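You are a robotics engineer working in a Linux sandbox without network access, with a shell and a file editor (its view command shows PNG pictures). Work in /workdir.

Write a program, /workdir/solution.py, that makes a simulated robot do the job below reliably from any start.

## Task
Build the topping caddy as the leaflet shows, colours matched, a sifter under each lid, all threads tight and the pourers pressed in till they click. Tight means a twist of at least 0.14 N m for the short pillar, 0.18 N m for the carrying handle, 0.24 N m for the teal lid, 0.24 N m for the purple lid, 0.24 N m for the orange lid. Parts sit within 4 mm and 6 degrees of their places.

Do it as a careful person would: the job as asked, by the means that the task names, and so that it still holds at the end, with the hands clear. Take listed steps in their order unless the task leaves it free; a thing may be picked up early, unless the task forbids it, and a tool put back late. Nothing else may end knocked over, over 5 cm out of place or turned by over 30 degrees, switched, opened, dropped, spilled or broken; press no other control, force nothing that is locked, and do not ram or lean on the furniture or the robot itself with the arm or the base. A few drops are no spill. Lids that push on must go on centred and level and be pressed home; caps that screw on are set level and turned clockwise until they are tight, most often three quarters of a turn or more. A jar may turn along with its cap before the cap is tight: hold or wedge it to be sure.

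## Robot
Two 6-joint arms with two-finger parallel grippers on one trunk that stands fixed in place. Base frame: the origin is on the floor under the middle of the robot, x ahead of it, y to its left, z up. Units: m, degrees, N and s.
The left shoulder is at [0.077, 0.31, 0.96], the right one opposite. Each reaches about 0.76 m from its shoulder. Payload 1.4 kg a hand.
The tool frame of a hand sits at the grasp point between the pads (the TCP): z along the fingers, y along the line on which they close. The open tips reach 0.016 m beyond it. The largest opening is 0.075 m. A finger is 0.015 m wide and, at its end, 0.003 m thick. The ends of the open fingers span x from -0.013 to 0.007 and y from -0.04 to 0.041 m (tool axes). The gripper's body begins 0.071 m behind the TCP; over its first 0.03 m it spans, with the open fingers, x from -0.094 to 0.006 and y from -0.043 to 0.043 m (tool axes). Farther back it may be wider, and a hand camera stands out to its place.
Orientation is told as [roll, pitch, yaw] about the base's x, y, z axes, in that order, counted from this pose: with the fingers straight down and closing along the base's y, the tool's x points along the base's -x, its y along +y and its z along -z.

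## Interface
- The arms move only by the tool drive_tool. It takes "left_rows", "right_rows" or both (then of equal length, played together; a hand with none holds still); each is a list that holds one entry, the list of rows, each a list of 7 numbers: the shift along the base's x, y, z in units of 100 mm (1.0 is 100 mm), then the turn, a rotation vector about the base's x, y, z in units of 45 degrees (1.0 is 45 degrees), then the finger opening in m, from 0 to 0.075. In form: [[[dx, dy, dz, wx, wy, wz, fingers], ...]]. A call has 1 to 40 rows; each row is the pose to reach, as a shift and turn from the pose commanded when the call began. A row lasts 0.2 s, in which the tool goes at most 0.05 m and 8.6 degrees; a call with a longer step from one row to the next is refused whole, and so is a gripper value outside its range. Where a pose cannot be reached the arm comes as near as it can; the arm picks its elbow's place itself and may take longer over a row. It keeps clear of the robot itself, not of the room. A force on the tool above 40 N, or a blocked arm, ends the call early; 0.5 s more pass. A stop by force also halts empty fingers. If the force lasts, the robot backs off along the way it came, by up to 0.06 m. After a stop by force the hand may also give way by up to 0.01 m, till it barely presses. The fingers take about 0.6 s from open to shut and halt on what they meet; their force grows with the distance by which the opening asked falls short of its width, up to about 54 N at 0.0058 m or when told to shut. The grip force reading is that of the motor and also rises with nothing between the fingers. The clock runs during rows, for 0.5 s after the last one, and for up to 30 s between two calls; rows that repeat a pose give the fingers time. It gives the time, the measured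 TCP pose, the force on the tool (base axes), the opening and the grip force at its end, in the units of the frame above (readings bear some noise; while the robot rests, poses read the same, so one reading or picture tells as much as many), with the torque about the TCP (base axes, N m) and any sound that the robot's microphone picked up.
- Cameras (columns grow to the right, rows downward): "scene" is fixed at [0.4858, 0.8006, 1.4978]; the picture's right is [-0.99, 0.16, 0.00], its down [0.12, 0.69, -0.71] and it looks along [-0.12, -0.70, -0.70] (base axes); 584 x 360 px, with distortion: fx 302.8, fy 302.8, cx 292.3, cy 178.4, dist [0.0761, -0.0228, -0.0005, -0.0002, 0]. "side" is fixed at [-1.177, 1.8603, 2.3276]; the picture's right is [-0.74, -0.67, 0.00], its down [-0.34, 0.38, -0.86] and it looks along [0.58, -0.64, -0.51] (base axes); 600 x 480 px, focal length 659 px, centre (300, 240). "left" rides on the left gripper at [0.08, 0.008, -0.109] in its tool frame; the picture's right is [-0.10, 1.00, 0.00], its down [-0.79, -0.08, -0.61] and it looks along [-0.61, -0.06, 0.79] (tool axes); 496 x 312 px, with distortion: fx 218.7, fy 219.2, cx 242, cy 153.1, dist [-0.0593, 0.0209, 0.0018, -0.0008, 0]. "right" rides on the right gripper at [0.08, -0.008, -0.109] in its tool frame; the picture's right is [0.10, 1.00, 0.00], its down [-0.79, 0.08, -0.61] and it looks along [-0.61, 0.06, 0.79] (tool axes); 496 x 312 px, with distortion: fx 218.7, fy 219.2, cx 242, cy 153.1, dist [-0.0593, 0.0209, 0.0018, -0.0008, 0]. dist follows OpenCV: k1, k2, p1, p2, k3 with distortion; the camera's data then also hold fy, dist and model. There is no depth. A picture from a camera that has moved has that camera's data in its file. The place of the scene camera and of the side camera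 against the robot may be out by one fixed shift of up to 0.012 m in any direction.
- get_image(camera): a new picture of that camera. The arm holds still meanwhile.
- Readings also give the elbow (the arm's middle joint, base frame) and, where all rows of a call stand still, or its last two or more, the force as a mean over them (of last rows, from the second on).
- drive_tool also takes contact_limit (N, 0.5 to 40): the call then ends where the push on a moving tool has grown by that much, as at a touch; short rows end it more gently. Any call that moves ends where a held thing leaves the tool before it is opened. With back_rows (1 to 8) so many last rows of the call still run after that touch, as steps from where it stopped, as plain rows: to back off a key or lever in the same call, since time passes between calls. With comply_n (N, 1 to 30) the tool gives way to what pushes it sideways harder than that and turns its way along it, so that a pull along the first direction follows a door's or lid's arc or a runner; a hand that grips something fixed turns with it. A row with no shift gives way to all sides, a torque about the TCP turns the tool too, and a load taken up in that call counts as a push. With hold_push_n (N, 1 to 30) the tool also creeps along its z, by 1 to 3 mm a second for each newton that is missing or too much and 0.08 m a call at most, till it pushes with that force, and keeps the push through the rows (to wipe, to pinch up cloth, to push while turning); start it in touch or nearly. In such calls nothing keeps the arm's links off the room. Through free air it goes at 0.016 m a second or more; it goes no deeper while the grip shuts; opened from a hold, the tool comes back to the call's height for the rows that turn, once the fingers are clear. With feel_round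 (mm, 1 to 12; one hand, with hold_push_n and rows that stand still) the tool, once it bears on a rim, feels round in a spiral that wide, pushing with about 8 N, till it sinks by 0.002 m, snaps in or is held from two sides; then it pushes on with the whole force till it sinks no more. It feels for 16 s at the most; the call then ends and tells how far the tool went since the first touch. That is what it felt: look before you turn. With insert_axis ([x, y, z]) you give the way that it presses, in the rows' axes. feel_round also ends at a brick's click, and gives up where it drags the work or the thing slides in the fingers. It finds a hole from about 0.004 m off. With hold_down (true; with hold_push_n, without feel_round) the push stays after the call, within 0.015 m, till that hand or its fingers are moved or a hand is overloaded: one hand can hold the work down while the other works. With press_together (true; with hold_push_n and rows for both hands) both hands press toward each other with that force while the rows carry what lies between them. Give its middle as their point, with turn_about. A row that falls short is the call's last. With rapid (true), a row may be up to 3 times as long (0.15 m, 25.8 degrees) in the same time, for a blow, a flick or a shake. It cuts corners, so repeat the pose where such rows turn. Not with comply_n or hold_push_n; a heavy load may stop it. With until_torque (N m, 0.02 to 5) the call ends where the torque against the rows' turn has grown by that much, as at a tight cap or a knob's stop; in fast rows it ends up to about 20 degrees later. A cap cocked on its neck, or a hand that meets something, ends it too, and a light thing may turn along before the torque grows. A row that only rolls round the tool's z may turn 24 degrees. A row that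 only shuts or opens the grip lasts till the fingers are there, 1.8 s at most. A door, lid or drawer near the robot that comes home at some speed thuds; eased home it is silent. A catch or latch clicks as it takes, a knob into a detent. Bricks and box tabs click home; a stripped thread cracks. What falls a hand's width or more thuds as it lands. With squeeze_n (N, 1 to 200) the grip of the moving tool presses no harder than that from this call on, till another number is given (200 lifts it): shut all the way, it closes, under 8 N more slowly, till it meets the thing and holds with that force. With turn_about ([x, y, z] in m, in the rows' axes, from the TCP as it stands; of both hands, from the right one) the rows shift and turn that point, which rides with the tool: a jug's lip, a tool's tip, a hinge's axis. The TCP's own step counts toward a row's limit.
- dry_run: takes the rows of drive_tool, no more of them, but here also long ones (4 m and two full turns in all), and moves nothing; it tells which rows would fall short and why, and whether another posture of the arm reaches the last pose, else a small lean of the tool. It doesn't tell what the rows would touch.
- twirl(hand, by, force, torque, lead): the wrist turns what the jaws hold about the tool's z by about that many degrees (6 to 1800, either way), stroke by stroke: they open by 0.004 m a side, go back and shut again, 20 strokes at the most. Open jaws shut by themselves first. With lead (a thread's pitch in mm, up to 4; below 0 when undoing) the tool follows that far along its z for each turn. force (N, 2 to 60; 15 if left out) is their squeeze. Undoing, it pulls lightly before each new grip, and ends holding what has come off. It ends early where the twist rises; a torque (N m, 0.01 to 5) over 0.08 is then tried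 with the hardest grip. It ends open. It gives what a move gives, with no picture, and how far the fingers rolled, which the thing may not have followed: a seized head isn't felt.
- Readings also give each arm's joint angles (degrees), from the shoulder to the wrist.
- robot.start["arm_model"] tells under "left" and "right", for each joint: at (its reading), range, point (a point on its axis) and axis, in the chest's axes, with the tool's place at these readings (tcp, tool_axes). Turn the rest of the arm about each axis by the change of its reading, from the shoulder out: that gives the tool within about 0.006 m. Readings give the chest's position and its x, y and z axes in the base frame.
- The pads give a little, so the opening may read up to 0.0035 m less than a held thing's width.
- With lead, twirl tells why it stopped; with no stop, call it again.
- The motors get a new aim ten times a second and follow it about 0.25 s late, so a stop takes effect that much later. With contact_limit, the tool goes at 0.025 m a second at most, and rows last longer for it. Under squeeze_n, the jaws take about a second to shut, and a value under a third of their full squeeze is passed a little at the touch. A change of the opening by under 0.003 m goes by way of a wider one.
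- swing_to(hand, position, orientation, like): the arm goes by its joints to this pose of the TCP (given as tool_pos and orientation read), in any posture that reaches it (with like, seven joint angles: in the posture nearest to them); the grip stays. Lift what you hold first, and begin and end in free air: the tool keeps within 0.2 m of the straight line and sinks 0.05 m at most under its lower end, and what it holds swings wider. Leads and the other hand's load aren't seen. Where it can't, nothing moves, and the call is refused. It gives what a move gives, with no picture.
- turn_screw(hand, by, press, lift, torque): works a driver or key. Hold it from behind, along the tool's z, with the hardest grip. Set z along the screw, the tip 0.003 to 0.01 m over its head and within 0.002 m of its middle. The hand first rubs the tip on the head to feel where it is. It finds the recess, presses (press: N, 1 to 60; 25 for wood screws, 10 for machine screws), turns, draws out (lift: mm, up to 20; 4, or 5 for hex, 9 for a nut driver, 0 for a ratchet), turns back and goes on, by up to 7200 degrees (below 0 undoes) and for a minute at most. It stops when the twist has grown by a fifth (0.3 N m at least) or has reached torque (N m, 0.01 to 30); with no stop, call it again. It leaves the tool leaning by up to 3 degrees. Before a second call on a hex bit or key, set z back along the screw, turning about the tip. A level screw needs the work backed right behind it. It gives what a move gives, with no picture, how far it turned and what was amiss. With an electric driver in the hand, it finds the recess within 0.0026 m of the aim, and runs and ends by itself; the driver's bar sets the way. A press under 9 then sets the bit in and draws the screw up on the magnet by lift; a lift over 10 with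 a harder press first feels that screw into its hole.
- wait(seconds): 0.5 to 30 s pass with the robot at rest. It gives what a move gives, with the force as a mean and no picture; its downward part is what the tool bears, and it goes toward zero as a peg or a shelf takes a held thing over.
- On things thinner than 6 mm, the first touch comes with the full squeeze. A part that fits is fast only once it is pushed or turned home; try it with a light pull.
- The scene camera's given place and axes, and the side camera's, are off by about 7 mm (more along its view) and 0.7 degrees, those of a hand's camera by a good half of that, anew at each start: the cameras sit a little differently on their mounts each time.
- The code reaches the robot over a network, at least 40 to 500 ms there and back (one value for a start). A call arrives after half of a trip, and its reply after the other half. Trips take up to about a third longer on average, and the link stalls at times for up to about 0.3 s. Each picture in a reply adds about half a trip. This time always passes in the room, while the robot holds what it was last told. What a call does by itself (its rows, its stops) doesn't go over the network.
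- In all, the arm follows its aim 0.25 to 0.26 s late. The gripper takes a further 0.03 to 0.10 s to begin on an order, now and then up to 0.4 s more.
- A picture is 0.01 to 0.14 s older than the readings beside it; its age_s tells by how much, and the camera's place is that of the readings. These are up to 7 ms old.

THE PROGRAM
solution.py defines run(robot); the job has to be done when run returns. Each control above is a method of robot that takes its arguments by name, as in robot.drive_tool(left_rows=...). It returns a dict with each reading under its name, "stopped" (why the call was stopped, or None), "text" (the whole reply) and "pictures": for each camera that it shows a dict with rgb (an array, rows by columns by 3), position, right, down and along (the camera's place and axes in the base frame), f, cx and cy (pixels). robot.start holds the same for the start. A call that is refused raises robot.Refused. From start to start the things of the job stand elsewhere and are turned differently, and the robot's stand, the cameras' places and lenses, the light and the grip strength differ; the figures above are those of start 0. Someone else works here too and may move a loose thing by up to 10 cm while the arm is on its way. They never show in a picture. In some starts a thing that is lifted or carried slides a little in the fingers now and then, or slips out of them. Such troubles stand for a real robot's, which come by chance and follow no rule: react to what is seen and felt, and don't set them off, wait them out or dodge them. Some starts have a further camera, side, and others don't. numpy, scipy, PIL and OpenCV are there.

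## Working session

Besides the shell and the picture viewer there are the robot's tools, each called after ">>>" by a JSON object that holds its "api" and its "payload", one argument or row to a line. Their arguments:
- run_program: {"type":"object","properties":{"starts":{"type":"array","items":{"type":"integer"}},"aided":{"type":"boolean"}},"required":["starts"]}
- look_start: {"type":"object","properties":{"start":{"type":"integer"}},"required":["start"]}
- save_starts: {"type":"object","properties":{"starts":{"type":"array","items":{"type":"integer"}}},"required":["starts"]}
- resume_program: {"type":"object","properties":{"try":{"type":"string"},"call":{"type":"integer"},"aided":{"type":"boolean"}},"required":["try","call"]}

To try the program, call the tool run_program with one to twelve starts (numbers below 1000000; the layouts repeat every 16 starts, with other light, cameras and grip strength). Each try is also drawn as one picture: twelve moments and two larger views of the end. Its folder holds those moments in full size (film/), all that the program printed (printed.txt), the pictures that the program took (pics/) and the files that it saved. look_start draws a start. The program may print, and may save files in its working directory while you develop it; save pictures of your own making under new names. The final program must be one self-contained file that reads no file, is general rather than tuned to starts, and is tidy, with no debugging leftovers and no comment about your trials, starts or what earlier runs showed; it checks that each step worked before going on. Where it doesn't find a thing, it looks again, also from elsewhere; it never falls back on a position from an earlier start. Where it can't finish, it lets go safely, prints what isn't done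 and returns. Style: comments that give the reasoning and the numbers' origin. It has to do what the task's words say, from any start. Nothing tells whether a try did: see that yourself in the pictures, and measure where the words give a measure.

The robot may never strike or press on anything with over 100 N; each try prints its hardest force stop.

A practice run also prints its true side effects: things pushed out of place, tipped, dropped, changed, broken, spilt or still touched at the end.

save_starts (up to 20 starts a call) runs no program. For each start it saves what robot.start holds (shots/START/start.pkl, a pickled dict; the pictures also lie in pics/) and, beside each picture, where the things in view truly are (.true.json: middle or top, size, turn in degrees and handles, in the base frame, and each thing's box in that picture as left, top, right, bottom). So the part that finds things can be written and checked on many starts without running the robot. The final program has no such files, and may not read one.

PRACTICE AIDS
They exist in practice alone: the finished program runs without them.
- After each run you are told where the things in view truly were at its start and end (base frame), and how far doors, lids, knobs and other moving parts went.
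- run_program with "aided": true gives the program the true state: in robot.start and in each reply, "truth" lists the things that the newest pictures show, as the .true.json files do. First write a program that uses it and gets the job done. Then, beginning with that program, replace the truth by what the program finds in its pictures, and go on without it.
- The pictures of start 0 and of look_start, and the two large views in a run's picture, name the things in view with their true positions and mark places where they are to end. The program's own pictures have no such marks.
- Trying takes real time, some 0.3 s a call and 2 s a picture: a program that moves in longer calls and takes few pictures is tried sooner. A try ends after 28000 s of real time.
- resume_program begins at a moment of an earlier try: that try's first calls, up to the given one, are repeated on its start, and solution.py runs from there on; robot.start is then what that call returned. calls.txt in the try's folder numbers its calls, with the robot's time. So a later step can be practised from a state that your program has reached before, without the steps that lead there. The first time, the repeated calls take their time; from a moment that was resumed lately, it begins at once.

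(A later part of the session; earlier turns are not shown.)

```bash
cd /workdir; cat src/h_skills.py
```

```text
# -------------------------------------------------------------------- skills

# A part is pinched `height` above its foot, with the point of the pads that lies `depth` beyond the TCP.
Grip = namedtuple('Grip', 'height depth width')
GRIPS = {kind: [Grip(*np.array(g) * MM) for g in grips] for kind, grips in {
    'pillar': [(19, 7, 24.5)], 'plate': [(17, 8, 30)], 'handle': [(117, 2, 31.4)],
    'cruet': [(82, 0, 46), (127, 6, 23.2)], 'pourer': [(24, 8, 25.2)], 'shaker': [(68, 0, 46)],
    'sifter': [(17.5, 9, 42)], 'lid': [(14, 6, 51.6)]}.items()}
WEIGHTS = {'pillar': 0.3, 'plate': 1.5, 'handle': 0.4, 'cruet': 1, 'pourer': 0.1, 'shaker': 0.7, 'sifter': 0.1, 'lid': 0.1}
LEANS, TURNS = np.arange(0, 86, 7.5) * DEG, np.arange(-120, 121, 7.5) * DEG
STANDOFF = 45 * MM      # from here the hand's camera sees a part just beyond the fingertips
LIFT, HOVER = 30 * MM, 15 * MM      # a part is raised by this much, and brought this high over its entry
THREAD_STIFFNESS = 0.012 / DEG      # N m per turn beyond the seat, as measured on the pillar
SPARE_TWIST = 0.13      # over the asked twist: the reading holds 0.04 N m of friction and 0.03 of noise
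PLAY = 14 * MM          # the fingers open this much wider than a part
# Where on the bench the cameras look for parts.
STATIONS = {'left': [(0.50, 0.06), (0.41, 0.22), (0.42, 0.43), (0.60, 0.36)],
            'right': [(0.50, 0.06), (0.42, -0.10), (0.40, -0.30), (0.55, -0.24), (0.68, -0.11), (0.68, -0.29)]}

Hold = namedtuple('Hold', 'arm grip lean heading')


def hold_pose(hold, foot, turn=0.0):
    """The tool pose in which a hand holds an upright part whose foot is at that point."""
    T = hand_pose(foot + Z * hold.grip.height, hold.heading + turn, hold.lean)
    return shifted(T, -hold.grip.depth * T[:3, 2])


def backed_off(T, way=STANDOFF):
    """T drawn back halfway between straight up and along the fingers."""
    return shifted(T, way * unit(Z - T[:3, 2]))


def opening(grip):
    return min(grip.width + PLAY, OPEN)


def strokes(comfort):
    """For each of TURNS, how far the hand can go on clockwise from there."""
    runs = np.zeros(len(TURNS))
    for i in range(1, len(TURNS)):
        runs[i] = (runs[i - 1] + TURNS[i] - TURNS[i - 1]) * (min(comfort[i - 1], comfort[i]) > 0.3)
    return runs


class Seat(namedtuple('Seat', 'parent at entry torque')):
    """Where a part's foot belongs on its parent. `entry` above that, the two are just clear of each other."""

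    def world(self, above=0.0):
        return self.parent.world() @ pose(self.at + Z * above)

    def offset(self, part):
        """The part's foot in the seat's frame."""
        return apply(inverse(self.world()), part.world()[:3, 3])


class Worker(Mover):
    """Picks parts up and brings them to their seats."""

    def survey(self):
        """Looks over the bench until each part has been seen from two places."""
        for turn, elevation in ((0, 55), (30, 48), (-30, 60), (50, 40), (-50, 40)):
            for arm in self.arms:
                for x, y in STATIONS[arm.side]:
                    if all(p.known and p.sightings > 1 for p in self.parts):
                        break
                    try:
                        self.look_at(arm, (x, y, TABLE + 0.03), 0.28, turn * DEG, elevation * DEG)
                    except Trouble:
                        continue
                self.park(arm)
            if all(p.known and p.sightings > 1 for p in self.parts):
                return
        raise Trouble('not found: ' + ', '.join(p.name for p in self.missing()))

    def comfort(self, arm, paths, width, ignore, support):
        """For paths (n, steps, 4, 4): 1 where all along there is room to spare, down to 0 where there is none."""
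        q = arm.solve(paths)
        score = np.minimum(arm.room(q).min(1) / (10 * DEG), 1)
        for step in range(paths.shape[1]):
            ok = score > 0
            if ok.any():
                score[ok] = np.minimum(score[ok], self.clearance(arm, q[ok, step], width, ignore, support) / (12 * MM))
        return score

    def holds_at(self, arm, grip, part, foot, rise, support):
        """The comfort of each hold (lean, turn) on a part at `foot` that is to rise or sink by `rise`."""
        T = [hold_pose(Hold(arm, grip, lean, arm.bearing(foot) + turn), foot) for lean in LEANS for turn in TURNS]
        paths = np.array([[S, shifted(S, Z * rise), backed_off(S, STANDOFF / 2), backed_off(S)] for S in T])
        score = self.comfort(arm, paths, opening(grip), [self.other(arm), part], support).reshape(len(LEANS), -1)
        return score - (score > 0) * 0.03 * (TURNS / (60 * DEG)) ** 2

    def plan(self, part, seat):
        """The best holds, for taking a part and for setting it on its seat. Both have the same lean."""
        best, foot, goal = (0, None, None), part.world()[:3, 3], seat.world()[:3, 3]
        for arm, grip in product(self.arms, GRIPS[part.shape.kind]):
            take = self.holds_at(arm, grip, part, foot, LIFT, self.rack)
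            if take.max() <= 0:
                continue
            give = self.holds_at(arm, grip, part, goal, seat.entry + HOVER, seat.parent)
            for i, lean in enumerate(LEANS):
                pairs, runs = np.minimum(take[i][:, None], give[i]), strokes(give[i])
                turn = arm.bearing(goal) + TURNS - (arm.bearing(foot) + TURNS)[:, None]
                if part is self.plate:      # it has to arrive with its holes over the pockets
                    pairs[np.abs(wrap(turn + yaw_of(part.world()) - yaw_of(seat.world()), np.pi)) > 4 * DEG] = 0
                if seat.torque:
                    pairs = pairs * np.minimum(runs / (90 * DEG), 1) ** 0.5
                a, b = np.unravel_index(pairs.argmax(), pairs.shape)
                score = pairs[a, b] * (1 - 0.15 * ((lean - 25 * DEG) / (55 * DEG)) ** 2)
                if score > best[0]:
                    best = (score, Hold(arm, grip, lean, arm.bearing(foot) + TURNS[a]),
                            Hold(arm, grip, lean, arm.bearing(goal) + TURNS[b]))
        if not best[0]:
            raise Trouble(f'neither arm can take the {part.name} to its place')
        self.note('plan', part, *best)  # DEV
        return best[1:]

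    def fingers(self, arm, width, **options):
        """Opens or shuts the fingers without moving the arm."""
        return self.send(arm, [arm.command], width, **options)

    def grasp(self, hold, part):
        """Shuts the hand on a part, which the pads centre and square up between them."""
        arm, grip = hold.arm, hold.grip
        self.fingers(arm, 0.0)
        if not -5 * MM < arm.width - grip.width < 2 * MM:
            raise Trouble(f'the fingers closed to {arm.width / MM:.0f} mm on the {part.name}')

    def take_over(self, hold, part):
        arm, grip = hold.arm, hold.grip
        part.hand_over(arm, np.r_[0.5 * MM, 3 * MM, 0.5 * MM, 2 * DEG, 0.7 * DEG, 2 * DEG])
        axis = part.local[:3, 2]
        J = np.zeros((2, len(self.belief.cov)))
        J[:, part.slot] = lever(axis * grip.height)[1], lever(axis)[1] - np.eye(6)[1]
        self.belief.observe(J, -np.array([apply(part.local, Z * grip.height)[1], axis[1]]), [0.25 * MM, 0.3 * DEG])
        arm.held = part

    def pick(self, hold, part):
        arm = hold.arm
        self.travel(arm, backed_off(hold_pose(hold, part.world()[:3, 3])), opening(hold.grip))
        if not self.look(arm, [part]).get(part):
            raise Trouble(f'the {part.name} is not where it was')
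        T = hold_pose(hold, part.world()[:3, 3])
        self.glide(arm, backed_off(T, 25 * MM))
        self.glide(arm, T, 0.04)
        self.settle(arm, T, 1.6 * MM)
        self.grasp(hold, part)
        self.take_over(hold, part)
        arm.load = WEIGHTS[part.shape.kind]
        self.glide(arm, shifted(arm.world(), Z * LIFT), 0.04)
        self.look(arm, [part])

    def tool_for(self, part, seat, heading):
        """The tool pose that puts the held part at `seat`, turned about its axis to suit the hand's heading."""
        T = seat @ inverse(part.local)
        turn = wrap(heading - heading_of(T))
        if part is self.plate:
            turn -= wrap(turn, np.pi)
        return turned(T, seat[:3, 3], seat[:3, 2] * turn)

    def bring(self, hold, part, seat):
        """Carries the held part to just above its seat, and lines it up there with both cameras."""
        arm, watcher = hold.arm, self.other(hold.arm)
        self.travel(arm, self.tool_for(part, seat.world(seat.entry + HOVER), hold.heading))
        self.belief.loosen(part.slot, np.r_[1 * MM, 0, 1 * MM, 0, 1.5 * DEG, 0])
        self.look(arm, [part])
        self.look_at(watcher, seat.world(seat.entry + HOVER)[:3, 3], 0.2, -20 * DEG * watcher.sign, 30 * DEG, ignore=[part])
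        self.glide(arm, self.tool_for(part, seat.world(seat.entry + 5 * MM), hold.heading), 0.03)
        for camera in (arm, watcher):
            self.look(camera, [part])
        self.settle(arm, self.tool_for(part, seat.world(seat.entry + 4 * MM), hold.heading))

    def lower(self, hold, part, seat, to):
        """Lets the held part down along its seat's axis. Gives how high over the seat it ends."""
        self.glide(hold.arm, self.tool_for(part, seat.world(to), hold.heading), 0.025, wrench=np.zeros(6))
        return seat.offset(part)[2]

    def let_go(self, hold, part, parent):
        arm = hold.arm
        arm.load = 0.0
        self.glide(arm, arm.world(), wrench=np.zeros(6))
        part.hand_over(parent, spread(0.7, 0.7, 1, 2))
        arm.held = None
        self.fingers(arm, opening(hold.grip))

    def wind(self, arm, axis, angle, speed, wrench, **options):
        """Turns the hand about the upright through the point `axis`, at `speed` (rad/s)."""
        n = int(abs(angle) / (speed * ROW)) + 1
        poses = [turned(arm.world(), axis, Z * angle * t) for t in np.r_[np.arange(1, n + 1) / n, 1, 1]]
        return self.drive(arm, arm.solve(poses), wrench=wrench, **options)

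    def twist(self, arm, reply):
        """The torque with which the hand turns its part clockwise."""
        return reply[arm.side + '_ft_torque'][2]

    def stroke(self, hold, part, seat):
        """The hold from which the hand can turn the seated part farthest, and the heading at which it ends."""
        arm, foot = hold.arm, part.world()[:3, 3]
        comfort = self.holds_at(arm, hold.grip, part, foot, 0, seat.parent)
        runs = np.minimum([strokes(row) for row in comfort], 135 * DEG)
        i, k = np.unravel_index(np.argmax(runs - 0.5 * np.abs(LEANS - hold.lean)[:, None] - 0.05 * np.abs(TURNS - runs / 2)), runs.shape)
        start = arm.bearing(foot) + TURNS[k]
        return hold._replace(lean=LEANS[i], heading=start), start - runs[i, k]

    def regrip(self, hold, part, seat):
        arm = hold.arm
        self.let_go(hold, part, seat.parent)
        self.glide(arm, hold_pose(hold, part.world()[:3, 3]), 0.09)
        self.grasp(hold, part)
        self.take_over(hold, part)

    def tighten(self, arm, part, seat, end):
        """Turns on in short steps till the twist is reached. False if the thread still runs or the stroke ends."""
        twist, begun = 0.0, heading_of(arm.world())
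        while heading_of(arm.world()) > max(end, begun - 45 * DEG):
            step = np.clip((seat.torque + SPARE_TWIST - twist) / THREAD_STIFFNESS, 2.5 * DEG, 7 * DEG)
            twist = self.twist(arm, self.wind(arm, part.world()[:3, 3], -step, 20 * DEG, np.r_[0, 0, -4, 0, 0, -max(twist, 0)]))
            self.note('twist', arm, part, twist)  # DEV
            if twist > seat.torque + SPARE_TWIST:
                return True
        return False

    def screw(self, hold, part, seat):
        """Turns the held part clockwise, stroke by stroke, until it is tight."""
        arm = hold.arm
        comfort = self.holds_at(arm, hold.grip, part, part.world()[:3, 3], 0, seat.parent)[np.argmin(np.abs(LEANS - hold.lean))]
        end = hold.heading - strokes(comfort)[np.argmin(np.abs(TURNS + arm.bearing(part.world()[:3, 3]) - hold.heading))]
        next_stroke = self.stroke(hold, part, seat)
        for _ in range(60):
            while heading_of(arm.world()) > end + 8 * DEG:
                reply = self.wind(arm, part.world()[:3, 3], end - heading_of(arm.world()), 30 * DEG,
                                  np.r_[0, 0, -1.5, 0, 0, 0], until_torque=0.2)
                self.note('stroke', arm, part)  # DEV
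                if not reply['stopped']:
                    break
                if self.tighten(arm, part, seat, end):
                    return hold
            hold, end = next_stroke
            self.regrip(hold, part, seat)
        raise Trouble(f'the {part.name} does not get tight')

    def leave(self, hold, part, seat):
        """Lets go of a seated part, draws back and looks at it."""
        arm = hold.arm
        self.let_go(hold, part, seat.parent)
        self.belief.loosen(self.base.slot, spread(1.5, 0, 0, 1))
        self.glide(arm, backed_off(arm.world()))
        return self.look(arm, [part]).get(part)
```

```bash
cd /workdir; cat src/e_view.py
```

```text
# -------------------------------------------------------------------- vision

# Hue (degrees), its tolerance and the least saturation of each paint, after white balance.
PAINTS = {'yellow': (44.5, 7, 0.50), 'red': (5, 9, 0.50), 'green': (97, 25, 0.30), 'orange': (23, 7, 0.58),
          'purple': (292, 25, 0.28), 'teal': (181, 20, 0.32), 'wood': (30, 7, 0.28), 'rim': (30, 9, 0.28)}
HOLE = MATERIALS.index('hole')


def ramp(x, zero, one):
    return np.clip((x - zero) / (one - zero), 0, 1)


def sample(image, uv):
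    """Bilinear values of an image at pixel positions of shape (m, n, 2)."""
    pieces = np.array_split(uv.astype(np.float32), uv.shape[1] // 30000 + 1, 1)     # remap's size limit
    return np.hstack([cv2.remap(image, p, None, cv2.INTER_LINEAR, borderMode=cv2.BORDER_REPLICATE) for p in pieces])


class Fit:
    """A model laid on a picture: how it had to be nudged, and how much of its outline agreed."""

    def __init__(self, nudge=None, before=None, after=None, matched=0, shown=0):
        self.nudge, self.before, self.after, self.matched, self.shown = nudge, before, after, matched, shown
        self.share = matched / max(shown, 1)

    def surprise(self):
        """The nudge, in standard deviations of what was expected."""
        return np.sqrt(self.nudge @ np.linalg.solve(self.before, self.nudge))


def view_bias(far):
    """Shading and rounded corners bias any one view; this much of a miss is put down to them."""
    return spread(far, far, 0.05, 0.05)


class View:
    """One picture, with the means to fit the parts' outlines to it."""

    def __init__(self, picture, camera, whites):
        self.camera = camera
        self.focal = np.array([picture['f'], picture['fy']])
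        self.centre = np.array([picture['cx'], picture['cy']])
        self.lens = np.array(picture['dist'], float)
        rgb = picture['rgb'].astype(np.float32)
        self.size = np.array(rgb.shape[1::-1])
        # The bright, pale pixels are mostly the white bench. `whites` gathers them over a camera's pictures.
        value = rgb.max(2)
        pale = (rgb.min(2) > 0.7 * value) & (value > np.percentile(value, 75))
        if pale.mean() > 0.05 or not whites:
            whites.append(np.median(rgb[pale], 0))
        self.rgb = rgb / np.median(whites, 0).astype(np.float32)
        self.soft = cv2.GaussianBlur(self.rgb, (0, 0), 1.2)
        self.hsv = cv2.split(cv2.cvtColor(cv2.GaussianBlur(self.rgb, (0, 0), 0.6), cv2.COLOR_RGB2HSV))
        # How much darker a pixel is than what lies round it, where that is so in every direction.
        grey = np.log(cv2.GaussianBlur(self.rgb.mean(2), (0, 0), 1.0) + 0.05)
        self.dip = np.min([cv2.morphologyEx(grey, cv2.MORPH_BLACKHAT, k.astype(np.uint8))
                           for k in (np.ones((1, 11)), np.ones((11, 1)), np.eye(9), np.eye(9)[::-1])], 0)
        self.maps = {}

    def likeness(self, material):
        """For each pixel, from 0 to 1, how well it could be that material."""
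        if material not in self.maps:
            hue, saturation, value = self.hsv
            if material in PAINTS:
                middle, tolerance, least = PAINTS[material]
                like = ramp(np.abs(wrap(hue - middle, 360)), 1.6 * tolerance, 0.7 * tolerance)
                like *= ramp(saturation, least - 0.12, least) * ramp(value, 0.05, 0.12)
                if material == 'wood':
                    like *= ramp(saturation, 0.68, 0.56)
            elif material == 'steel':
                like = ramp(saturation, 0.5, 0.3) * ramp(value, 0.3, 0.45)
            elif material == 'hole':
                like = ramp(self.dip, 0.01, 0.08) * ramp(cv2.GaussianBlur(saturation, (0, 0), 2), 0.45, 0.3)
            else:
                like = ramp(saturation, 0.4, 0.25) * ramp(value, 0.62, 0.45)
            self.maps[material] = like.astype(np.float32)
        return self.maps[material]

    def like_at(self, material, uv):
        like = np.zeros(uv.shape[:2], np.float32)
        for m in np.unique(material):
            like[material == m] = sample(self.likeness(MATERIALS[m]), uv[material == m])
        return like

    def pixels(self, P):
        """Where points in the room (..., 3) show, and which of them are in the picture."""
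        C = self.camera.world()
        Q = (P - C[:3, 3]) @ C[:3, :3]
        xy = Q[..., :2] / np.maximum(Q[..., 2:], 1e-3)
        r2 = np.minimum((xy ** 2).sum(-1, keepdims=True), 4)
        k1, k2, p1, p2, k3 = self.lens
        gain, tangential = 1 + r2 * (k1 + r2 * (k2 + r2 * k3)), np.array([p2, p1])
        uv = self.centre + self.focal * (xy * (gain + 2 * xy @ tangential[:, None]) + tangential * r2)
        return uv, (Q[..., 2] > 0.02) & (r2[..., 0] < 4) & ((uv > 3) & (uv < self.size - 4)).all(-1)

    def project(self, P):
        """As `pixels`, with the derivatives of the pixels by the points in between."""
        uv, inside = self.pixels(P)
        return uv, np.stack([self.pixels(P + 1e-5 * axis)[0] - uv for axis in (X, Y, Z)], 2) / 1e-5, inside

    def rays(self, step):
        """A grid of pixels and their directions in the room."""
        uv = np.mgrid[2:self.size[0] - 2:step, 2:self.size[1] - 2:step].reshape(2, -1).T.astype(float)
        xy = cv2.undistortPoints((uv - self.centre)[:, None] / self.focal, np.eye(3), self.lens)[:, 0]
        return uv, unit(np.c_[xy, np.ones(len(xy))]) @ self.camera.world()[:3, :3].T

    def edge_score(self, at, normal, material):
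        """From 0 to 1, how well the pixels `at` (n, m, 2) could be the edge of that material (n)."""
        inner, outer = at - 2 * normal, at + 2 * normal
        contrast = np.linalg.norm(sample(self.soft, inner) - sample(self.soft, outer), axis=2)
        score = contrast / (contrast + 0.15) * self.like_at(material, inner)
        if (material == HOLE).any():
            score[material == HOLE] = 3 * sample(self.likeness('hole'), at[material == HOLE])
        return score * ((at > 0) & (at < self.size)).all(2)

    def guesses(self, shape, foot, free, screens):
        """Rough poses, best first, at which a part could stand. `free` tells where there is room for it."""
        eye = self.camera.world()[:3, 3]
        uv, rays = self.rays(5 if shape.radius > 0.1 else 1 if shape is SIFTER else 2)
        P = eye + rays * (foot + shape.anchor - eye[2]) / np.minimum(rays[:, 2:], -0.2)
        like = self.likeness(shape.material)
        if shape.material == 'steel':       # as pale as the bench, but not as even
            like = like * (cv2.blur(np.abs(cv2.Laplacian(self.soft[..., 1], -1)), (9, 9)) > 0.004)
        keep = (rays[:, 2] < -0.3) & (sample(like if shape is SIFTER else cv2.blur(like, (5, 5)), uv[None])[0] > 0.4)
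        keep[keep] = free(P[keep]) & ~hidden(screens, eye, P[keep])
        P = P[keep] - Z * shape.anchor
        if not len(P):
            return []
        score, yaw = (self.probe_scores if shape.probes else self.round_scores)(shape, P)
        found = []
        while len(found) < 4 and score.max() > (0.55 if shape.probes else 0.2):
            i = np.argmax(score)
            found.append(upright(P[i], yaw[i]))
            score[np.linalg.norm(P - P[i], axis=1) < min(0.8 * shape.radius, 0.03)] = 0
        return found

    def probe_scores(self, shape, P):
        """Scores each place by the colours at the shape's probes, for the best of all turns."""
        yaws = np.arange(0, shape.symmetry, 7.5 * DEG)
        score = np.zeros((len(yaws), len(P)))
        for point, material, wanted in shape.probes:
            uv, inside = self.pixels(P + np.array([rot(Z * a) @ point for a in yaws])[:, None])
            score += inside * (1 - np.abs(wanted - sample(self.likeness(material), uv))) / len(shape.probes)
        return score.max(0), yaws[score.argmax(0)]

    def round_scores(self, shape, P):
        """Scores each place by the outline, which for a round part depends on the distance alone."""
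        eye = self.camera.world()[:3, 3]
        far, yaw = np.hypot(*(P - eye)[:, :2].T), np.arctan2(*(P - eye)[:, 1::-1].T)
        score, ring = np.zeros(len(P)), np.round(far / 0.04)
        for r in np.unique(ring):
            i = ring == r
            edges = shape.edges(np.array([-far[i].mean(), 0, eye[2] - P[0, 2]]))
            points, _, outward, material = (a[::len(a) // 36 + 1] for a in edges)
            if not len(points):
                continue
            c, s = np.cos(yaw[i])[:, None], np.sin(yaw[i])[:, None]
            at, beyond = (self.pixels(P[i] + Q[:, None, :1] * (c * X + s * Y) + Q[:, None, 1:2] * (c * Y - s * X)
                                      + Q[:, None, 2:] * Z)[0] for Q in (points, points + 1e-3 * outward))
            score[i] = self.edge_score(at, unit(beyond - at), material).mean(0)
        return score, yaw

    def outline(self, edges, T, screens):
        """The visible edge samples of a model at pose T: pixels, normals, motion per nudge, materials."""
        P, tangent, outward, material = edges(apply(inverse(T), self.camera.world()[:3, 3]))
        P = apply(T, P)
        uv, slope, keep = self.project(P)
        keep[keep] = ~hidden(screens, self.camera.world()[:3, 3], P[keep])
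        along = np.einsum('nij,nj->ni', slope, tangent @ T[:3, :3].T)
        # Samples that crowd closer than 2.5 pixels would only repeat each other.
        density = np.minimum(1, np.linalg.norm(along, axis=1) * EDGE_STEP / 2.5)
        keep &= np.diff(np.floor(np.cumsum(density)), prepend=0) > 0
        P, uv, slope, along, outward = P[keep], uv[keep], slope[keep], unit(along[keep]), outward[keep]
        normal = along[:, ::-1] * [1, -1]
        normal *= np.sign(np.einsum('ni,nij,nj->n', normal, slope, outward @ T[:3, :3].T))[:, None]
        motion = np.concatenate([slope, np.cross((P - T[:3, 3])[:, None], slope)], 2)
        self.points = apply(inverse(T), P), tangent[keep]  # DEV
        return uv, normal, motion, material[keep]

    def search(self, outline, cov):
        """The likeliest nudge within `cov`, by random trials that close in on the best so far."""
        pick = slice(None, None, len(outline[0]) // 120 + 1)
        uv, normal, motion, material = (a[pick] for a in outline)
        root = np.linalg.cholesky(cov)
        random = np.random.default_rng(0)
        best = np.zeros(6)
        for count, width in ((1500, 1.3), (400, 0.6), (300, 0.35), (200, 0.2), (200, 0.1)):
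            trials = best + width * random.normal(size=(count, 6)) * (np.arange(count) > 0)[:, None]
            at = uv[:, None] + np.einsum('nij,mj->nmi', motion @ root, trials)
            score = self.edge_score(at, normal[:, None], material).mean(0)
            best = trials[np.argmax(score - 0.002 * (trials ** 2).sum(1))]
        return root @ best

    def edge_offsets(self, outline, reach):
        """For each sample, how far along its normal the picture's edge lies, and how clear that is."""
        uv, normal, _, material = outline
        s = np.arange(-reach - 2.5, reach + 2.6, 0.5)
        at = uv[:, None] + s[:, None] * normal[:, None]
        along = normal[:, None, ::-1] * [1, -1]
        colours = sum(sample(self.rgb, at + k * along) for k in (-0.8, 0, 0.8)) / 3
        step = np.linalg.norm(colours[:, 4:] - colours[:, :-4], axis=2)[:, 2:-2]
        like, dots = self.like_at(material, at[:, 1:-9]), material == HOLE
        if dots.any():      # for these it is the darkest place that counts
            dark = -cv2.GaussianBlur(colours[dots].mean(2), (0, 0), 2, sigmaY=0.01)[:, 4:-4]
            step[dots], like[dots] = 0.3 + dark - dark.min(1, keepdims=True), sample(self.likeness('hole'), at[dots, 5:-5])
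        before, here, after = step[:, :-2], step[:, 1:-1], step[:, 2:]
        s = s[5:-5]
        clear = (here >= before) & (here > after) & (here > 0.035)
        clear = clear * here / (here + 0.12) * like
        i, k = np.arange(len(uv)), np.argmax(clear * np.exp(-0.5 * (1.3 * s / reach) ** 2), 1)
        peak = 0.5 * (before - after)[i, k] / np.minimum((before - 2 * here + after)[i, k], -1e-6)
        return s[k] + 0.5 * np.clip(peak, -1, 1), clear[i, k]

    def fit(self, edges, T, cov, screens):
        """Lays a model on the picture. T is where it is expected, `cov` how far that may be off."""
        cov = cov + np.diag(np.square(view_bias(length(T[:3, 3] - self.camera.world()[:3, 3]))))
        outline = self.outline(edges, T, screens)
        if len(outline[0]) < 10:
            return Fit()
        across = np.einsum('ni,nij->nj', outline[1], outline[2])
        d = np.zeros(7)     # the nudge, and a swelling of the whole outline in pixels
        if np.sqrt(((across @ cov) * across).sum(1).mean()) > 1.2:
            d[:6] = self.search(outline, cov)
        prior = np.linalg.inv(np.pad(cov, (0, 1)) + np.diag([0] * 6 + [0.15 ** 2]))
        for reach in (4, 2.5, 2):
            outline = self.outline(edges, nudged(T, d), screens)
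            if len(outline[0]) < 10:
                return Fit()
            offset, clear = self.edge_offsets(outline, reach)
            A = np.c_[np.einsum('ni,nij->nj', outline[1], outline[2]), np.ones(len(offset))]
            target = offset + A[:, :6] @ d[:6]
            for scale in (reach / 2, reach / 3, reach / 4, reach / 4):
                weight = clear / (1 + ((target - A @ d) / scale) ** 2) ** 2 / 0.3 ** 2
                information = prior + (A.T * weight) @ A
                d = np.linalg.solve(information, (A.T * weight) @ target)
        matched = (np.abs(target - A @ d) < 1) & (clear > 0.12)
        if (outline[3] == HOLE).sum() >= 16:    # the dots are sure, while the steel's outline comes and goes
            matched = matched[outline[3] == HOLE]
        return Fit(d[:6], cov, np.linalg.inv(information)[:6, :6], int(matched.sum()), len(matched))


def hidden(screens, eye, P):
    """Which points lie behind one of the screens: (solid, inverse pose, centre, size, margin)."""
    out = np.zeros(len(P), bool)
    ray = P - eye
    for solid, back, centre, size, margin in screens:
        t = np.clip(ray @ (centre - eye) / (ray ** 2).sum(1), 0, 1)
        near = ~out & (((eye + t[:, None] * ray - centre) ** 2).sum(1) < (size + margin) ** 2)
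        if near.any():
            out[near] = solid.hides(apply(back, eye), apply(back, P[near]), margin)
    return out
```

```bash
cd /workdir; cat src/f_bench.py; for f in dv x3 mk rec lib ed; do echo "#### $f"; cat dev/$f.py; done
```

```text
# --------------------------------------------------------------------- bench

RACK_FLOOR = TABLE + 6 * MM
RACK = Shape('rack', 140, 20, None, 0, [box((-136, 136), (-21, 21), (0, 20))], 180)
LEAFLET = Hull([(x, y, z) for y in (40, 600) for x, z in ((735, 740), (1000, 740), (885, 1040), (1000, 1040))], 100)
LOOSE = spread(25, 0.3, 0.2, 12)    # a part at rest whose place is not known yet


class Bench:
    """What is known of the parts and the arms, kept up to date by looking."""

    def __init__(self, robot):
        self.robot, self.belief = robot, Belief()
        self.arms = self.left, self.right = [Arm(self.belief, side, robot.start) for side in ('left', 'right')]

        def parts(kind, colours, shape, foot=TABLE):
            return {c: Part(self.belief, f'{c} {kind}', shape(c), foot) for c in colours}

        self.base, self.plate = Part(self.belief, 'base', BASE), Part(self.belief, 'plate', PLATE)
        self.pillar, self.handle = Part(self.belief, 'pillar', PILLAR), Part(self.belief, 'handle', HANDLE, RACK_FLOOR)
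        self.cruets, self.pourers = parts('cruet', OILS, cruet_shape), parts('pourer', OILS, pourer_shape, RACK_FLOOR)
        self.shakers, self.lids = parts('shaker', SPICES, shaker_shape), parts('lid', SPICES, lid_shape)
        self.sifters = [Part(self.belief, f'sifter {i}', SIFTER) for i in (1, 2, 3)]
        self.rack = Part(self.belief, 'rack', RACK)
        self.trial = Frame(self.belief, None, pose(), np.zeros(6))
        # Large and clear things come first: once found, they cannot be mistaken for the others.
        self.parts = [self.base, self.plate, *self.cruets.values(), *self.shakers.values(), self.handle,
                      *self.lids.values(), *self.pourers.values(), *self.sifters, self.pillar]

    def other(self, arm):
        return self.right if arm is self.left else self.left

    def things(self):
        return [p for p in self.parts + [self.rack] if p.known]

    def missing(self):
        return [p for p in self.parts if not p.known]

    def covariance(self, frame, other):
        J = frame.relative_jacobian(other)
        return J @ self.belief.cov @ J.T

    def screens(self, arm):
        """All that may hide something from this arm's camera, by its owner."""
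        def screen(solid, T, margin):
            return solid, inverse(T), apply(T, solid.centre), solid.size, margin

        screens = {p: [screen(p.shape, p.world(), 0.7 * MM)] for p in self.things()}
        for hand in self.arms:
            margin = (1.5 if hand is arm else 4) * MM
            screens[hand] = [screen(s, hand.world() @ T, margin) for s, T in hand_solids(hand.side, hand.width)
                             if hand is not arm or s is not CAMERA_HULL]
        return screens

    def snap(self, arm):
        picture = self.robot.get_image(camera=arm.side)['pictures'][arm.side]
        arm.note_picture(picture)
        view = View(picture, arm.camera, arm.whites)
        view.screens = self.screens(arm)
        return view

    def lay_on(self, view, part):
        """Fits a part's outline to the picture, without believing it yet."""
        screens = [s for owner, group in view.screens.items() if owner is not part for s in group]
        return view.fit(part.shape.edges, part.world(), self.covariance(part, view.camera), screens)

    def believe(self, view, frame, fit):
        self.belief.correct(frame.relative_jacobian(view.camera), fit.before, fit.nudge, fit.after)
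        view.screens = self.screens(view.camera.parent)

    def measure_mount(self, arm, view):
        """The fingers are a known shape at a known place, so they tell how the camera sits."""
        edges = finger_edges(arm.width)
        fit = view.fit(lambda eye: edges, arm.world(), self.covariance(arm, arm.camera), [])
        if fit.share > 0.6:
            self.believe(view, arm, fit)

    def measure(self, view, part):
        """True if the part is where it was expected, False if it is not, None if the picture cannot tell."""
        fit = self.lay_on(view, part)
        if fit.share > 0.55 and fit.surprise() < 5 and length(fit.nudge[3:5]) > 1.5 * DEG:
            # The filter is linear: after a large step it must start again from where it has got to.
            self.believe(view, part, Fit(fit.nudge, fit.before, fit.before))
            fit = self.lay_on(view, part)
        self.note('measure', view, part, fit)  # DEV
        if fit.shown < 15:
            return None
        if fit.share > 0.55 and fit.surprise() < 5:
            self.believe(view, part, fit)
            return True
        return False if fit.share < 0.4 or fit.surprise() >= 5 else None

    def free_for(self, part):
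        """A test of which places on the bench have room for this part."""
        others = [(p.shape, inverse(p.world())) for p in self.things()
                  if p is not part and p.parent is None and (p is not self.rack or part.foot == TABLE)]

        def free(P):
            ok = (P[:, 0] > 0.27) & (P[:, 0] < 0.88) & (np.abs(P[:, 1]) < 0.7) & (LEAFLET.distance(P) > 0)
            for shape, back in others:
                ok &= shape.footprint(apply(back, P)) > min(part.shape.radius, 0.08) - 8 * MM
            return ok
        return free

    def find(self, view, part):
        """Searches the whole picture for a part that stands somewhere on the bench."""
        shape, best = part.shape, None
        screens = [s for owner, group in view.screens.items() if owner is not part for s in group]
        turns = (-20 * DEG, 0, 20 * DEG) if shape is PILLAR else (0,)
        for guess in view.guesses(shape, part.foot, self.free_for(part), screens):
            # The guess is a place in the picture, so it is the camera's height and tilt that are in doubt.
            self.trial.put(None, guess, LOOSE)
            cov = self.covariance(self.trial, view.camera)
            ray = unit(guess[:3, 3] + Z * shape.anchor - view.camera.world()[:3, 3])
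            H = np.c_[np.eye(3) - np.outer(ray, ray), np.zeros((3, 3))]
            cov -= cov @ H.T @ np.linalg.solve(H @ cov @ H.T + (0.002 + shape.radius / 25) ** 2 * np.eye(3), H @ cov)
            for turn in turns:
                T = turned(guess, guess[:3, 3], Z * turn)
                fit = view.fit(shape.edges, T, cov, screens)
                whole = len(view.outline(shape.edges, T, [])[0])
                self.note('guess', view, part, fit, T)  # DEV
                if (fit.share > (0.88 if shape is SIFTER else 0.7) and fit.matched > max(20, 0 if shape is SIFTER else 0.4 * whole)
                        and (not best or fit.share > best[0].share)):
                    best = fit, T
        if best:
            part.put(None, best[1], LOOSE)
            part.sightings, part.misses = 1, 0
            self.believe_found(view, part, best[0])
        return bool(best)

    def place_rack(self):
        """The rack is fixed, and runs under the four parts that stand in it."""
        racked = [self.handle, *self.pourers.values()]
        if not self.rack.known and all(p.known and p.sightings > 1 for p in racked):
            P = np.array([p.world()[:3, 3] for p in racked])
            run = np.linalg.svd(P - P.mean(0))[2][0]
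            self.rack.put(None, upright(np.r_[P.mean(0)[:2], TABLE], np.arctan2(run[1], run[0])), np.zeros(6))
            self.rack.known = True

    def believe_found(self, view, part, fit):
        """The fit began from a narrower guess than the filter's: only what the picture added counts."""
        added = np.linalg.inv(fit.after) - np.linalg.inv(fit.before)
        far = length(part.world()[:3, 3] - view.camera.world()[:3, 3])
        before = self.covariance(part, view.camera) + np.diag(np.square(view_bias(far)))
        after = np.linalg.inv(np.linalg.inv(before) + added)
        part.known = True
        self.believe(view, part, Fit(after @ np.linalg.solve(fit.after, fit.nudge), before, after))

    def look(self, arm, first=()):
        """Takes a picture and brings all in it up to date. Gives what `measure` told of each part."""
        view = self.snap(arm)
        if not arm.held and np.trace(self.covariance(arm, arm.camera)[:3, :3]) > (0.3 * MM) ** 2:
            self.measure_mount(arm, view)
        seen = {}
        for part in sorted((p for p in self.parts if p.known), key=lambda p: p in first):
            if view.pixels(part.middle())[1] and length(part.middle() - view.camera.world()[:3, 3]) < 0.5:
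                seen[part] = self.measure(view, part)
        for part, verdict in seen.items():
            if verdict is not None:
                part.sightings, part.misses = part.sightings + verdict, 0 if verdict else part.misses + 1
            if part.parent is None and part.misses > min(part.sightings - 1, 2):
                part.known = False      # it was moved, or something else was taken for it
        for part in self.missing():
            if (part is self.base or self.base.known) and self.find(view, part):
                seen[part] = True
        self.place_rack()
        self.note('look', view, seen)  # DEV
        return seen

    def note(self, *what):  # DEV
        pass  # DEV
#### dv
# helpers for experiments
import os,glob
U=np.repeat([MM,DEG],3)
def ckpt(b,name):
    r=b.robot; n=b.__dict__.pop('note',None); b.robot=None
    t=[x[2]['time_s'] for x in r.log if 'time_s' in x[2]]
    pickle.dump(b,open(f'ck_{name}.pkl','wb')); b.robot=r
    if n: b.note=n
    print(f'## checkpoint {name} call {len(r.log)} t={t[-1] if t else 0}')
def restore(r,run,name,cls):
    b=pickle.load(open(glob.glob(f'/workdir/runs/{run}*/ck_{name}.pkl')[0],'rb')); b.robot=r; b.__class__=cls
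    for a in b.arms: a.read(r.start)
    return b
def tru(b,p,label=''):
    c=compare(p,getattr(b.robot,'latest',[]))
    print(' ',label,p.name,*(('belief-truth',c[0].round(1),'truth',c[1]['centre'],c[1]['yaw'],c[1]['tilt'],'belief yaw %.0f tilt %.1f'%(yaw_of(p.world())/DEG,tilt_of(p.world())/DEG)) if c else ['no truth']))
def st(b,arm,label=''):
    r=[x[2] for x in b.robot.log if 'time_s' in x[2]][-1]
    extra=[l for l in r['text'].split('\n') if l.split(':')[0].split('_')[0] not in('left','right','time','chest position','chest axes') and 'joints allow' not in l]
    print(' ',label,'z %.1f head %.1f'%((arm.world()[2,3]-TABLE)/MM,heading_of(arm.world())/DEG),'w',arm.wrench().round(2),'F',r[arm.side+'_wrist_force'],r[arm.side+'_ft_torque'],'grip',r[arm.side+'_grip_width'],r[arm.side+'_gripper_force'],r['stopped'] or '',extra or '')
def verbose(b,parts):
    def note(what,*a):
        if what=='measure' and a[1] in parts and a[2].shown: f=a[2]; print('    see',a[0].camera.parent.side,a[1].name,'%d/%d'%(f.matched,f.shown),'s %.1f'%f.surprise(),(f.nudge/U).round(1))
    b.note=note
def best_hold(b,arm,grip,a,c,rise,ign_a,ign_c,headings=None):
    H1,S1=b.holds_at(arm,grip,a,.025,ign_a,headings); H2,S2=b.holds_at(arm,grip,c,rise,ign_c)
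    s=np.minimum(S1.max(1),S2.max(1))-.1*((LEANS-30*DEG)/(50*DEG))**2; i=s.argmax()
    return s[i],H1[i][S1[i].argmax()],H2[i],S2[i]
def verbose(b,parts):
    def note(what,*a):
        if what=='measure' and a[1] in parts and a[2].shown: f=a[2]; print('    see',a[0].camera.parent.side[0],a[1].name,'%d/%d'%(f.matched,f.shown),'s %.1f'%f.surprise(),(f.nudge/U).round(1))
        if what=='plan': print('plan',a[0].name,'%.2f'%a[1],a[2].arm.side,'h %.0f lean %.0f head %.0f -> %.0f'%(a[2].grip.height/MM,a[2].lean/DEG,a[2].heading/DEG,a[3].heading/DEG))
    b.note=note
def last(b): return [x[2] for x in b.robot.log if 'time_s' in x[2]][-1]
def tr(b,name):
    t=[t for t in b.robot.latest if t['name']==name]
    return '%s %s %s'%((np.array(t[0]['centre'])*1e3).round().astype(int),t[0]['yaw'],t[0]['tilt']) if t else '?'
def st(b,arm,label='',*names):
    r=last(b)
    extra=[l for l in r['text'].split('\n') if l.split(':')[0].split('_')[0] not in('left','right','time','chest position','chest axes') and 'joints allow' not in l]
    print(' ',label,'z %.1f h %.1f'%((arm.world()[2,3]-TABLE)/MM,heading_of(arm.world())/DEG),'F',r[arm.side+'_wrist_force'],r[arm.side+'_ft_torque'],'w',r[arm.side+'_grip_width'],r[arm.side+'_gripper_force'],*[tr(b,n) for n in names],r['stopped'] or '',extra or '')
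def show(*Ss):
    for i,l in enumerate(LEANS): print('%3.0f'%(l/DEG),*[''.join('.' if v<=0 else str(min(9,int(v*10))) for v in S[i]) for S in Ss])
def tname(p): return TN.get(p.name,'sifter insert' if 'sifter' in p.name else p.name)
def tr(b,p):
    if isinstance(p,str): t=[t for t in b.robot.latest if t['name']==p]; t=t[0] if t else None
    else: c=compare(p,getattr(b.robot,'latest',[])); t=c and c[1]
    return '%s %s %s'%((np.array(t['centre'])*1e3).round().astype(int),t['yaw'],t['tilt']) if t else '?'
def st(b,arm,label='',*names):
    r=last(b)
    extra=[l[:90] for l in r['text'].split('\n') if l.split(':')[0].split('_')[0] not in('left','right','time','chest position','chest axes') and 'joints allow' not in l]
    print(' ',label,'z %.1f h %.1f'%((arm.world()[2,3]-TABLE)/MM,heading_of(arm.world())/DEG),'F',r[arm.side+'_wrist_force'],r[arm.side+'_ft_torque'],'w',r[arm.side+'_grip_width'],r[arm.side+'_gripper_force'],*[tr(b,n) for n in names],extra or '')
def verbose(b,parts,more=()):
    def note(what,*a):
        if what=='measure' and a[1] in parts and a[2].shown: f=a[2]; print('    see',a[0].camera.parent.side[0],a[1].name,'%d/%d'%(f.matched,f.shown),'s %.1f'%f.surprise(),(f.nudge/U).round(1))
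        if what=='plan': print('plan',a[0].name,'%.2f'%a[1],a[2].arm.side,'h %.0f lean %.0f head %.0f -> %.0f'%(a[2].grip.height/MM,a[2].lean/DEG,a[2].heading/DEG,a[3].heading/DEG))
        if what=='twist': print('    twist',a[2],'%.1f'%(heading_of(a[0].world())/DEG),tr(b,a[1]),*[tr(b,m) for m in more])
        if what=='stroke': print('    stroke %.0f'%(heading_of(a[0].world())/DEG),last(b)[a[0].side+'_ft_torque'][2],'STOP' if last(b)['stopped'] else '',tr(b,a[1]),*[tr(b,m) for m in more])
    b.note=note
def weigh(b,arm):
    f=np.mean([b.call('wait',seconds=.5)[arm.side+'_wrist_force'] for _ in range(1)],0); print('  force',f,'sag',(arm.sag/DEG).round(2))
#### x3
def experiment(r):
    b=restore(r,'016_start0','tight',Worker)
    part=b.pillar; seat=Seat(b.base,Z*24.3*MM,10*MM,.14); arm=b.left; verbose(b,[part])
    give=Hold(arm,GRIPS['pillar'][0],30*DEG,15*DEG)
    print(b.tighten(arm,part,seat,-90*DEG)); print(b.leave(give,part,seat),seat.offset(part)/MM); ckpt(b,'pillar')
    part=b.plate; seat=Seat(b.pillar,Z*26*MM,31*MM,0); seat=Seat(b.base,Z*50.3*MM,31*MM,0); verbose(b,[part])
    take,give=b.plan(part,seat); arm=take.arm; print('sag',(arm.sag/DEG).round(2))
    b.pick(take,part); weigh(b,arm); tru(b,part); b.bring(give,part,seat); print('offset',seat.offset(part)/MM,tr(b,part),tr(b,b.base)); ckpt(b,'hover')
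    for to in (22,10,0,-4):
        print(b.lower(give,part,seat,to*MM)/MM); st(b,arm,'down',part)
    print(b.leave(give,part,seat),seat.offset(part)/MM,tr(b,part),tr(b,b.base))
    for a in b.arms: b.park(a)
    ckpt(b,'plate')
    part=b.handle; seat=Seat(b.base,Z*72.3*MM,9*MM,.18); verbose(b,[part],[b.plate,b.base])
    take,give=b.plan(part,seat); arm=take.arm
    b.pick(take,part); weigh(b,arm); tru(b,part); b.bring(give,part,seat); print('offset',seat.offset(part)/MM,tr(b,part),tr(b,b.base))
    print(b.lower(give,part,seat,0)/MM); st(b,arm,'down',part); b.park(b.other(arm)); ckpt(b,'hdown')
    hold=b.screw(give,part,seat); print(b.leave(hold,part,seat),seat.offset(part)/MM,tr(b,part),tr(b,b.plate),tr(b,b.base)); b.park(arm); ckpt(b,'handle')
#### mk
# usage: mk.py experiment.py   -> solution.py runs dev/<experiment> on top of src
import sys
open('/workdir/solution.py','w').write(f'''import sys; sys.path.insert(0,'/workdir/dev')
import lib, rec, traceback
exec(compile(open('/workdir/dev/{sys.argv[1]}').read(),'{sys.argv[1]}','exec'),lib.__dict__)
def run(robot):
    r=rec.Recorder(robot)
    try: lib.experiment(r)
    except Exception: traceback.print_exc(file=sys.stdout)
    finally: r.save()
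''')
#### rec
# development wrapper: records all calls, so that a try can be replayed offline
import pickle,time,copy
class Recorder:
    def __init__(s,robot): s._r=robot; s.start=robot.start; s.Refused=robot.Refused; s.log=[]; s.truth={}; s.take(robot.start)
    def take(s,r):
        if r.get('truth') is not None:
            s.latest=r['truth']
    def __getattr__(s,name):
        if name.startswith('_') or name=='latest': raise AttributeError(name)
        f=getattr(s._r,name)
        def g(**k):
            r=f(**k); s.log.append((name,k,r)); s.take(r); return r
        return g
    def save(s): pickle.dump((s.start,s.log),open('log.pkl','wb'))
#### lib
import glob,sys,pickle
for _f in sorted(glob.glob('/workdir/src/*.py')): exec(compile(open(_f).read(),_f,'exec'))
np.set_printoptions(suppress=True,linewidth=220,precision=3)
def overlay(pic,items,scale=2,crop=None,flip=True):
    im=cv2.resize(pic['rgb'][...,::-1],None,fx=scale,fy=scale,interpolation=cv2.INTER_CUBIC)
    for uv,col in items:
        for q in uv:
            if np.abs(q).max()<2000: cv2.circle(im,tuple((((q+.5)*scale-.5)*16).astype(int).tolist()),16,col,-1,cv2.LINE_AA,4)
    if crop: im=im[crop[1]*scale:crop[3]*scale,crop[0]*scale:crop[2]*scale]
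    return cv2.rotate(im,cv2.ROTATE_180) if flip else im
sys.path.insert(0,'/workdir')
from mont import mont
def truth_of(start):
    import json
    out=[]
    for f in sorted(glob.glob(f'/workdir/shots/{start%16}/pics/*.true.json')):
        for t in json.load(open(f))['things']:
            if not any(t['name']==o['name'] and np.allclose(t['centre'],o['centre'],atol=.003) for o in out): out.append(t)
    return out
TN={'base':'caddy base','plate':'guard plate','pillar':'short pillar','handle':'carrying handle'}
def compare(p,truth):
    n=TN.get(p.name,'sifter insert' if 'sifter' in p.name else p.name)
    c=[t for t in truth if t['name']==n]
    if not c: return None
    t=min(c,key=lambda t:length(np.array(t['centre'])-p.middle()))
    return (p.middle()-t['centre'])*1e3,t
def drawall(b,view,pic,scale=2,crop=None):
    items=[]
    for p in b.things():
        if p is b.rack: continue
        o=view.outline(p.shape.edges,p.world(),[s for k,g in b.screens(view.camera.parent).items() if k is not p for s in g])
        items.append((o[0],(0,255,0)))
    return overlay(pic,items,scale,crop)
def loadrun(run):
    f=glob.glob(f'/workdir/runs/{run}*/log.pkl')[0]
    return pickle.load(open(f,'rb'))
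def alltruth(st,log):
    out=[]
    for r in [st]+[x[2] for x in log]:
        for t in r.get('truth') or []:
            if not any(t['name']==o['name'] and np.allclose(t['centre'],o['centre'],atol=.003) for o in out): out.append(t)
    return out
class Fake:
    def get_image(s,camera): return s.next
def relook(run,note):
    st,log=loadrun(run); r=Fake(); r.start=st; b=Bench(r); b.note=lambda *a:note(b,*a)
    for i,(n,k,rep) in enumerate(log):
        if 'left_tool_pos' in rep:
            for a in b.arms: a.read(rep)
        if n=='get_image':
            r.next=rep; b.i=i; b.pic=rep['pictures'][k['camera']]; b.look(b.left if k['camera']=='left' else b.right)
    return b,alltruth(st,log)
exec(compile(open('/workdir/dev/dv.py').read(),'dv.py','exec'))
#### ed
class Ed:
    def __init__(s,f): s.f='/workdir/src/'+f; s.s=open(s.f).read()
    def rep(s,a,b):
        assert a in s.s,('missing',a)
        s.s=s.s.replace(a,b); s.save(); return s
    def cut(s,a,b,new):
        i=s.s.index(a); j=s.s.index(b,i+1) if b else len(s.s); s.s=s.s[:i]+new+s.s[j:]; s.save(); return s
    def save(s): open(s.f,'w').write(s.s)
```

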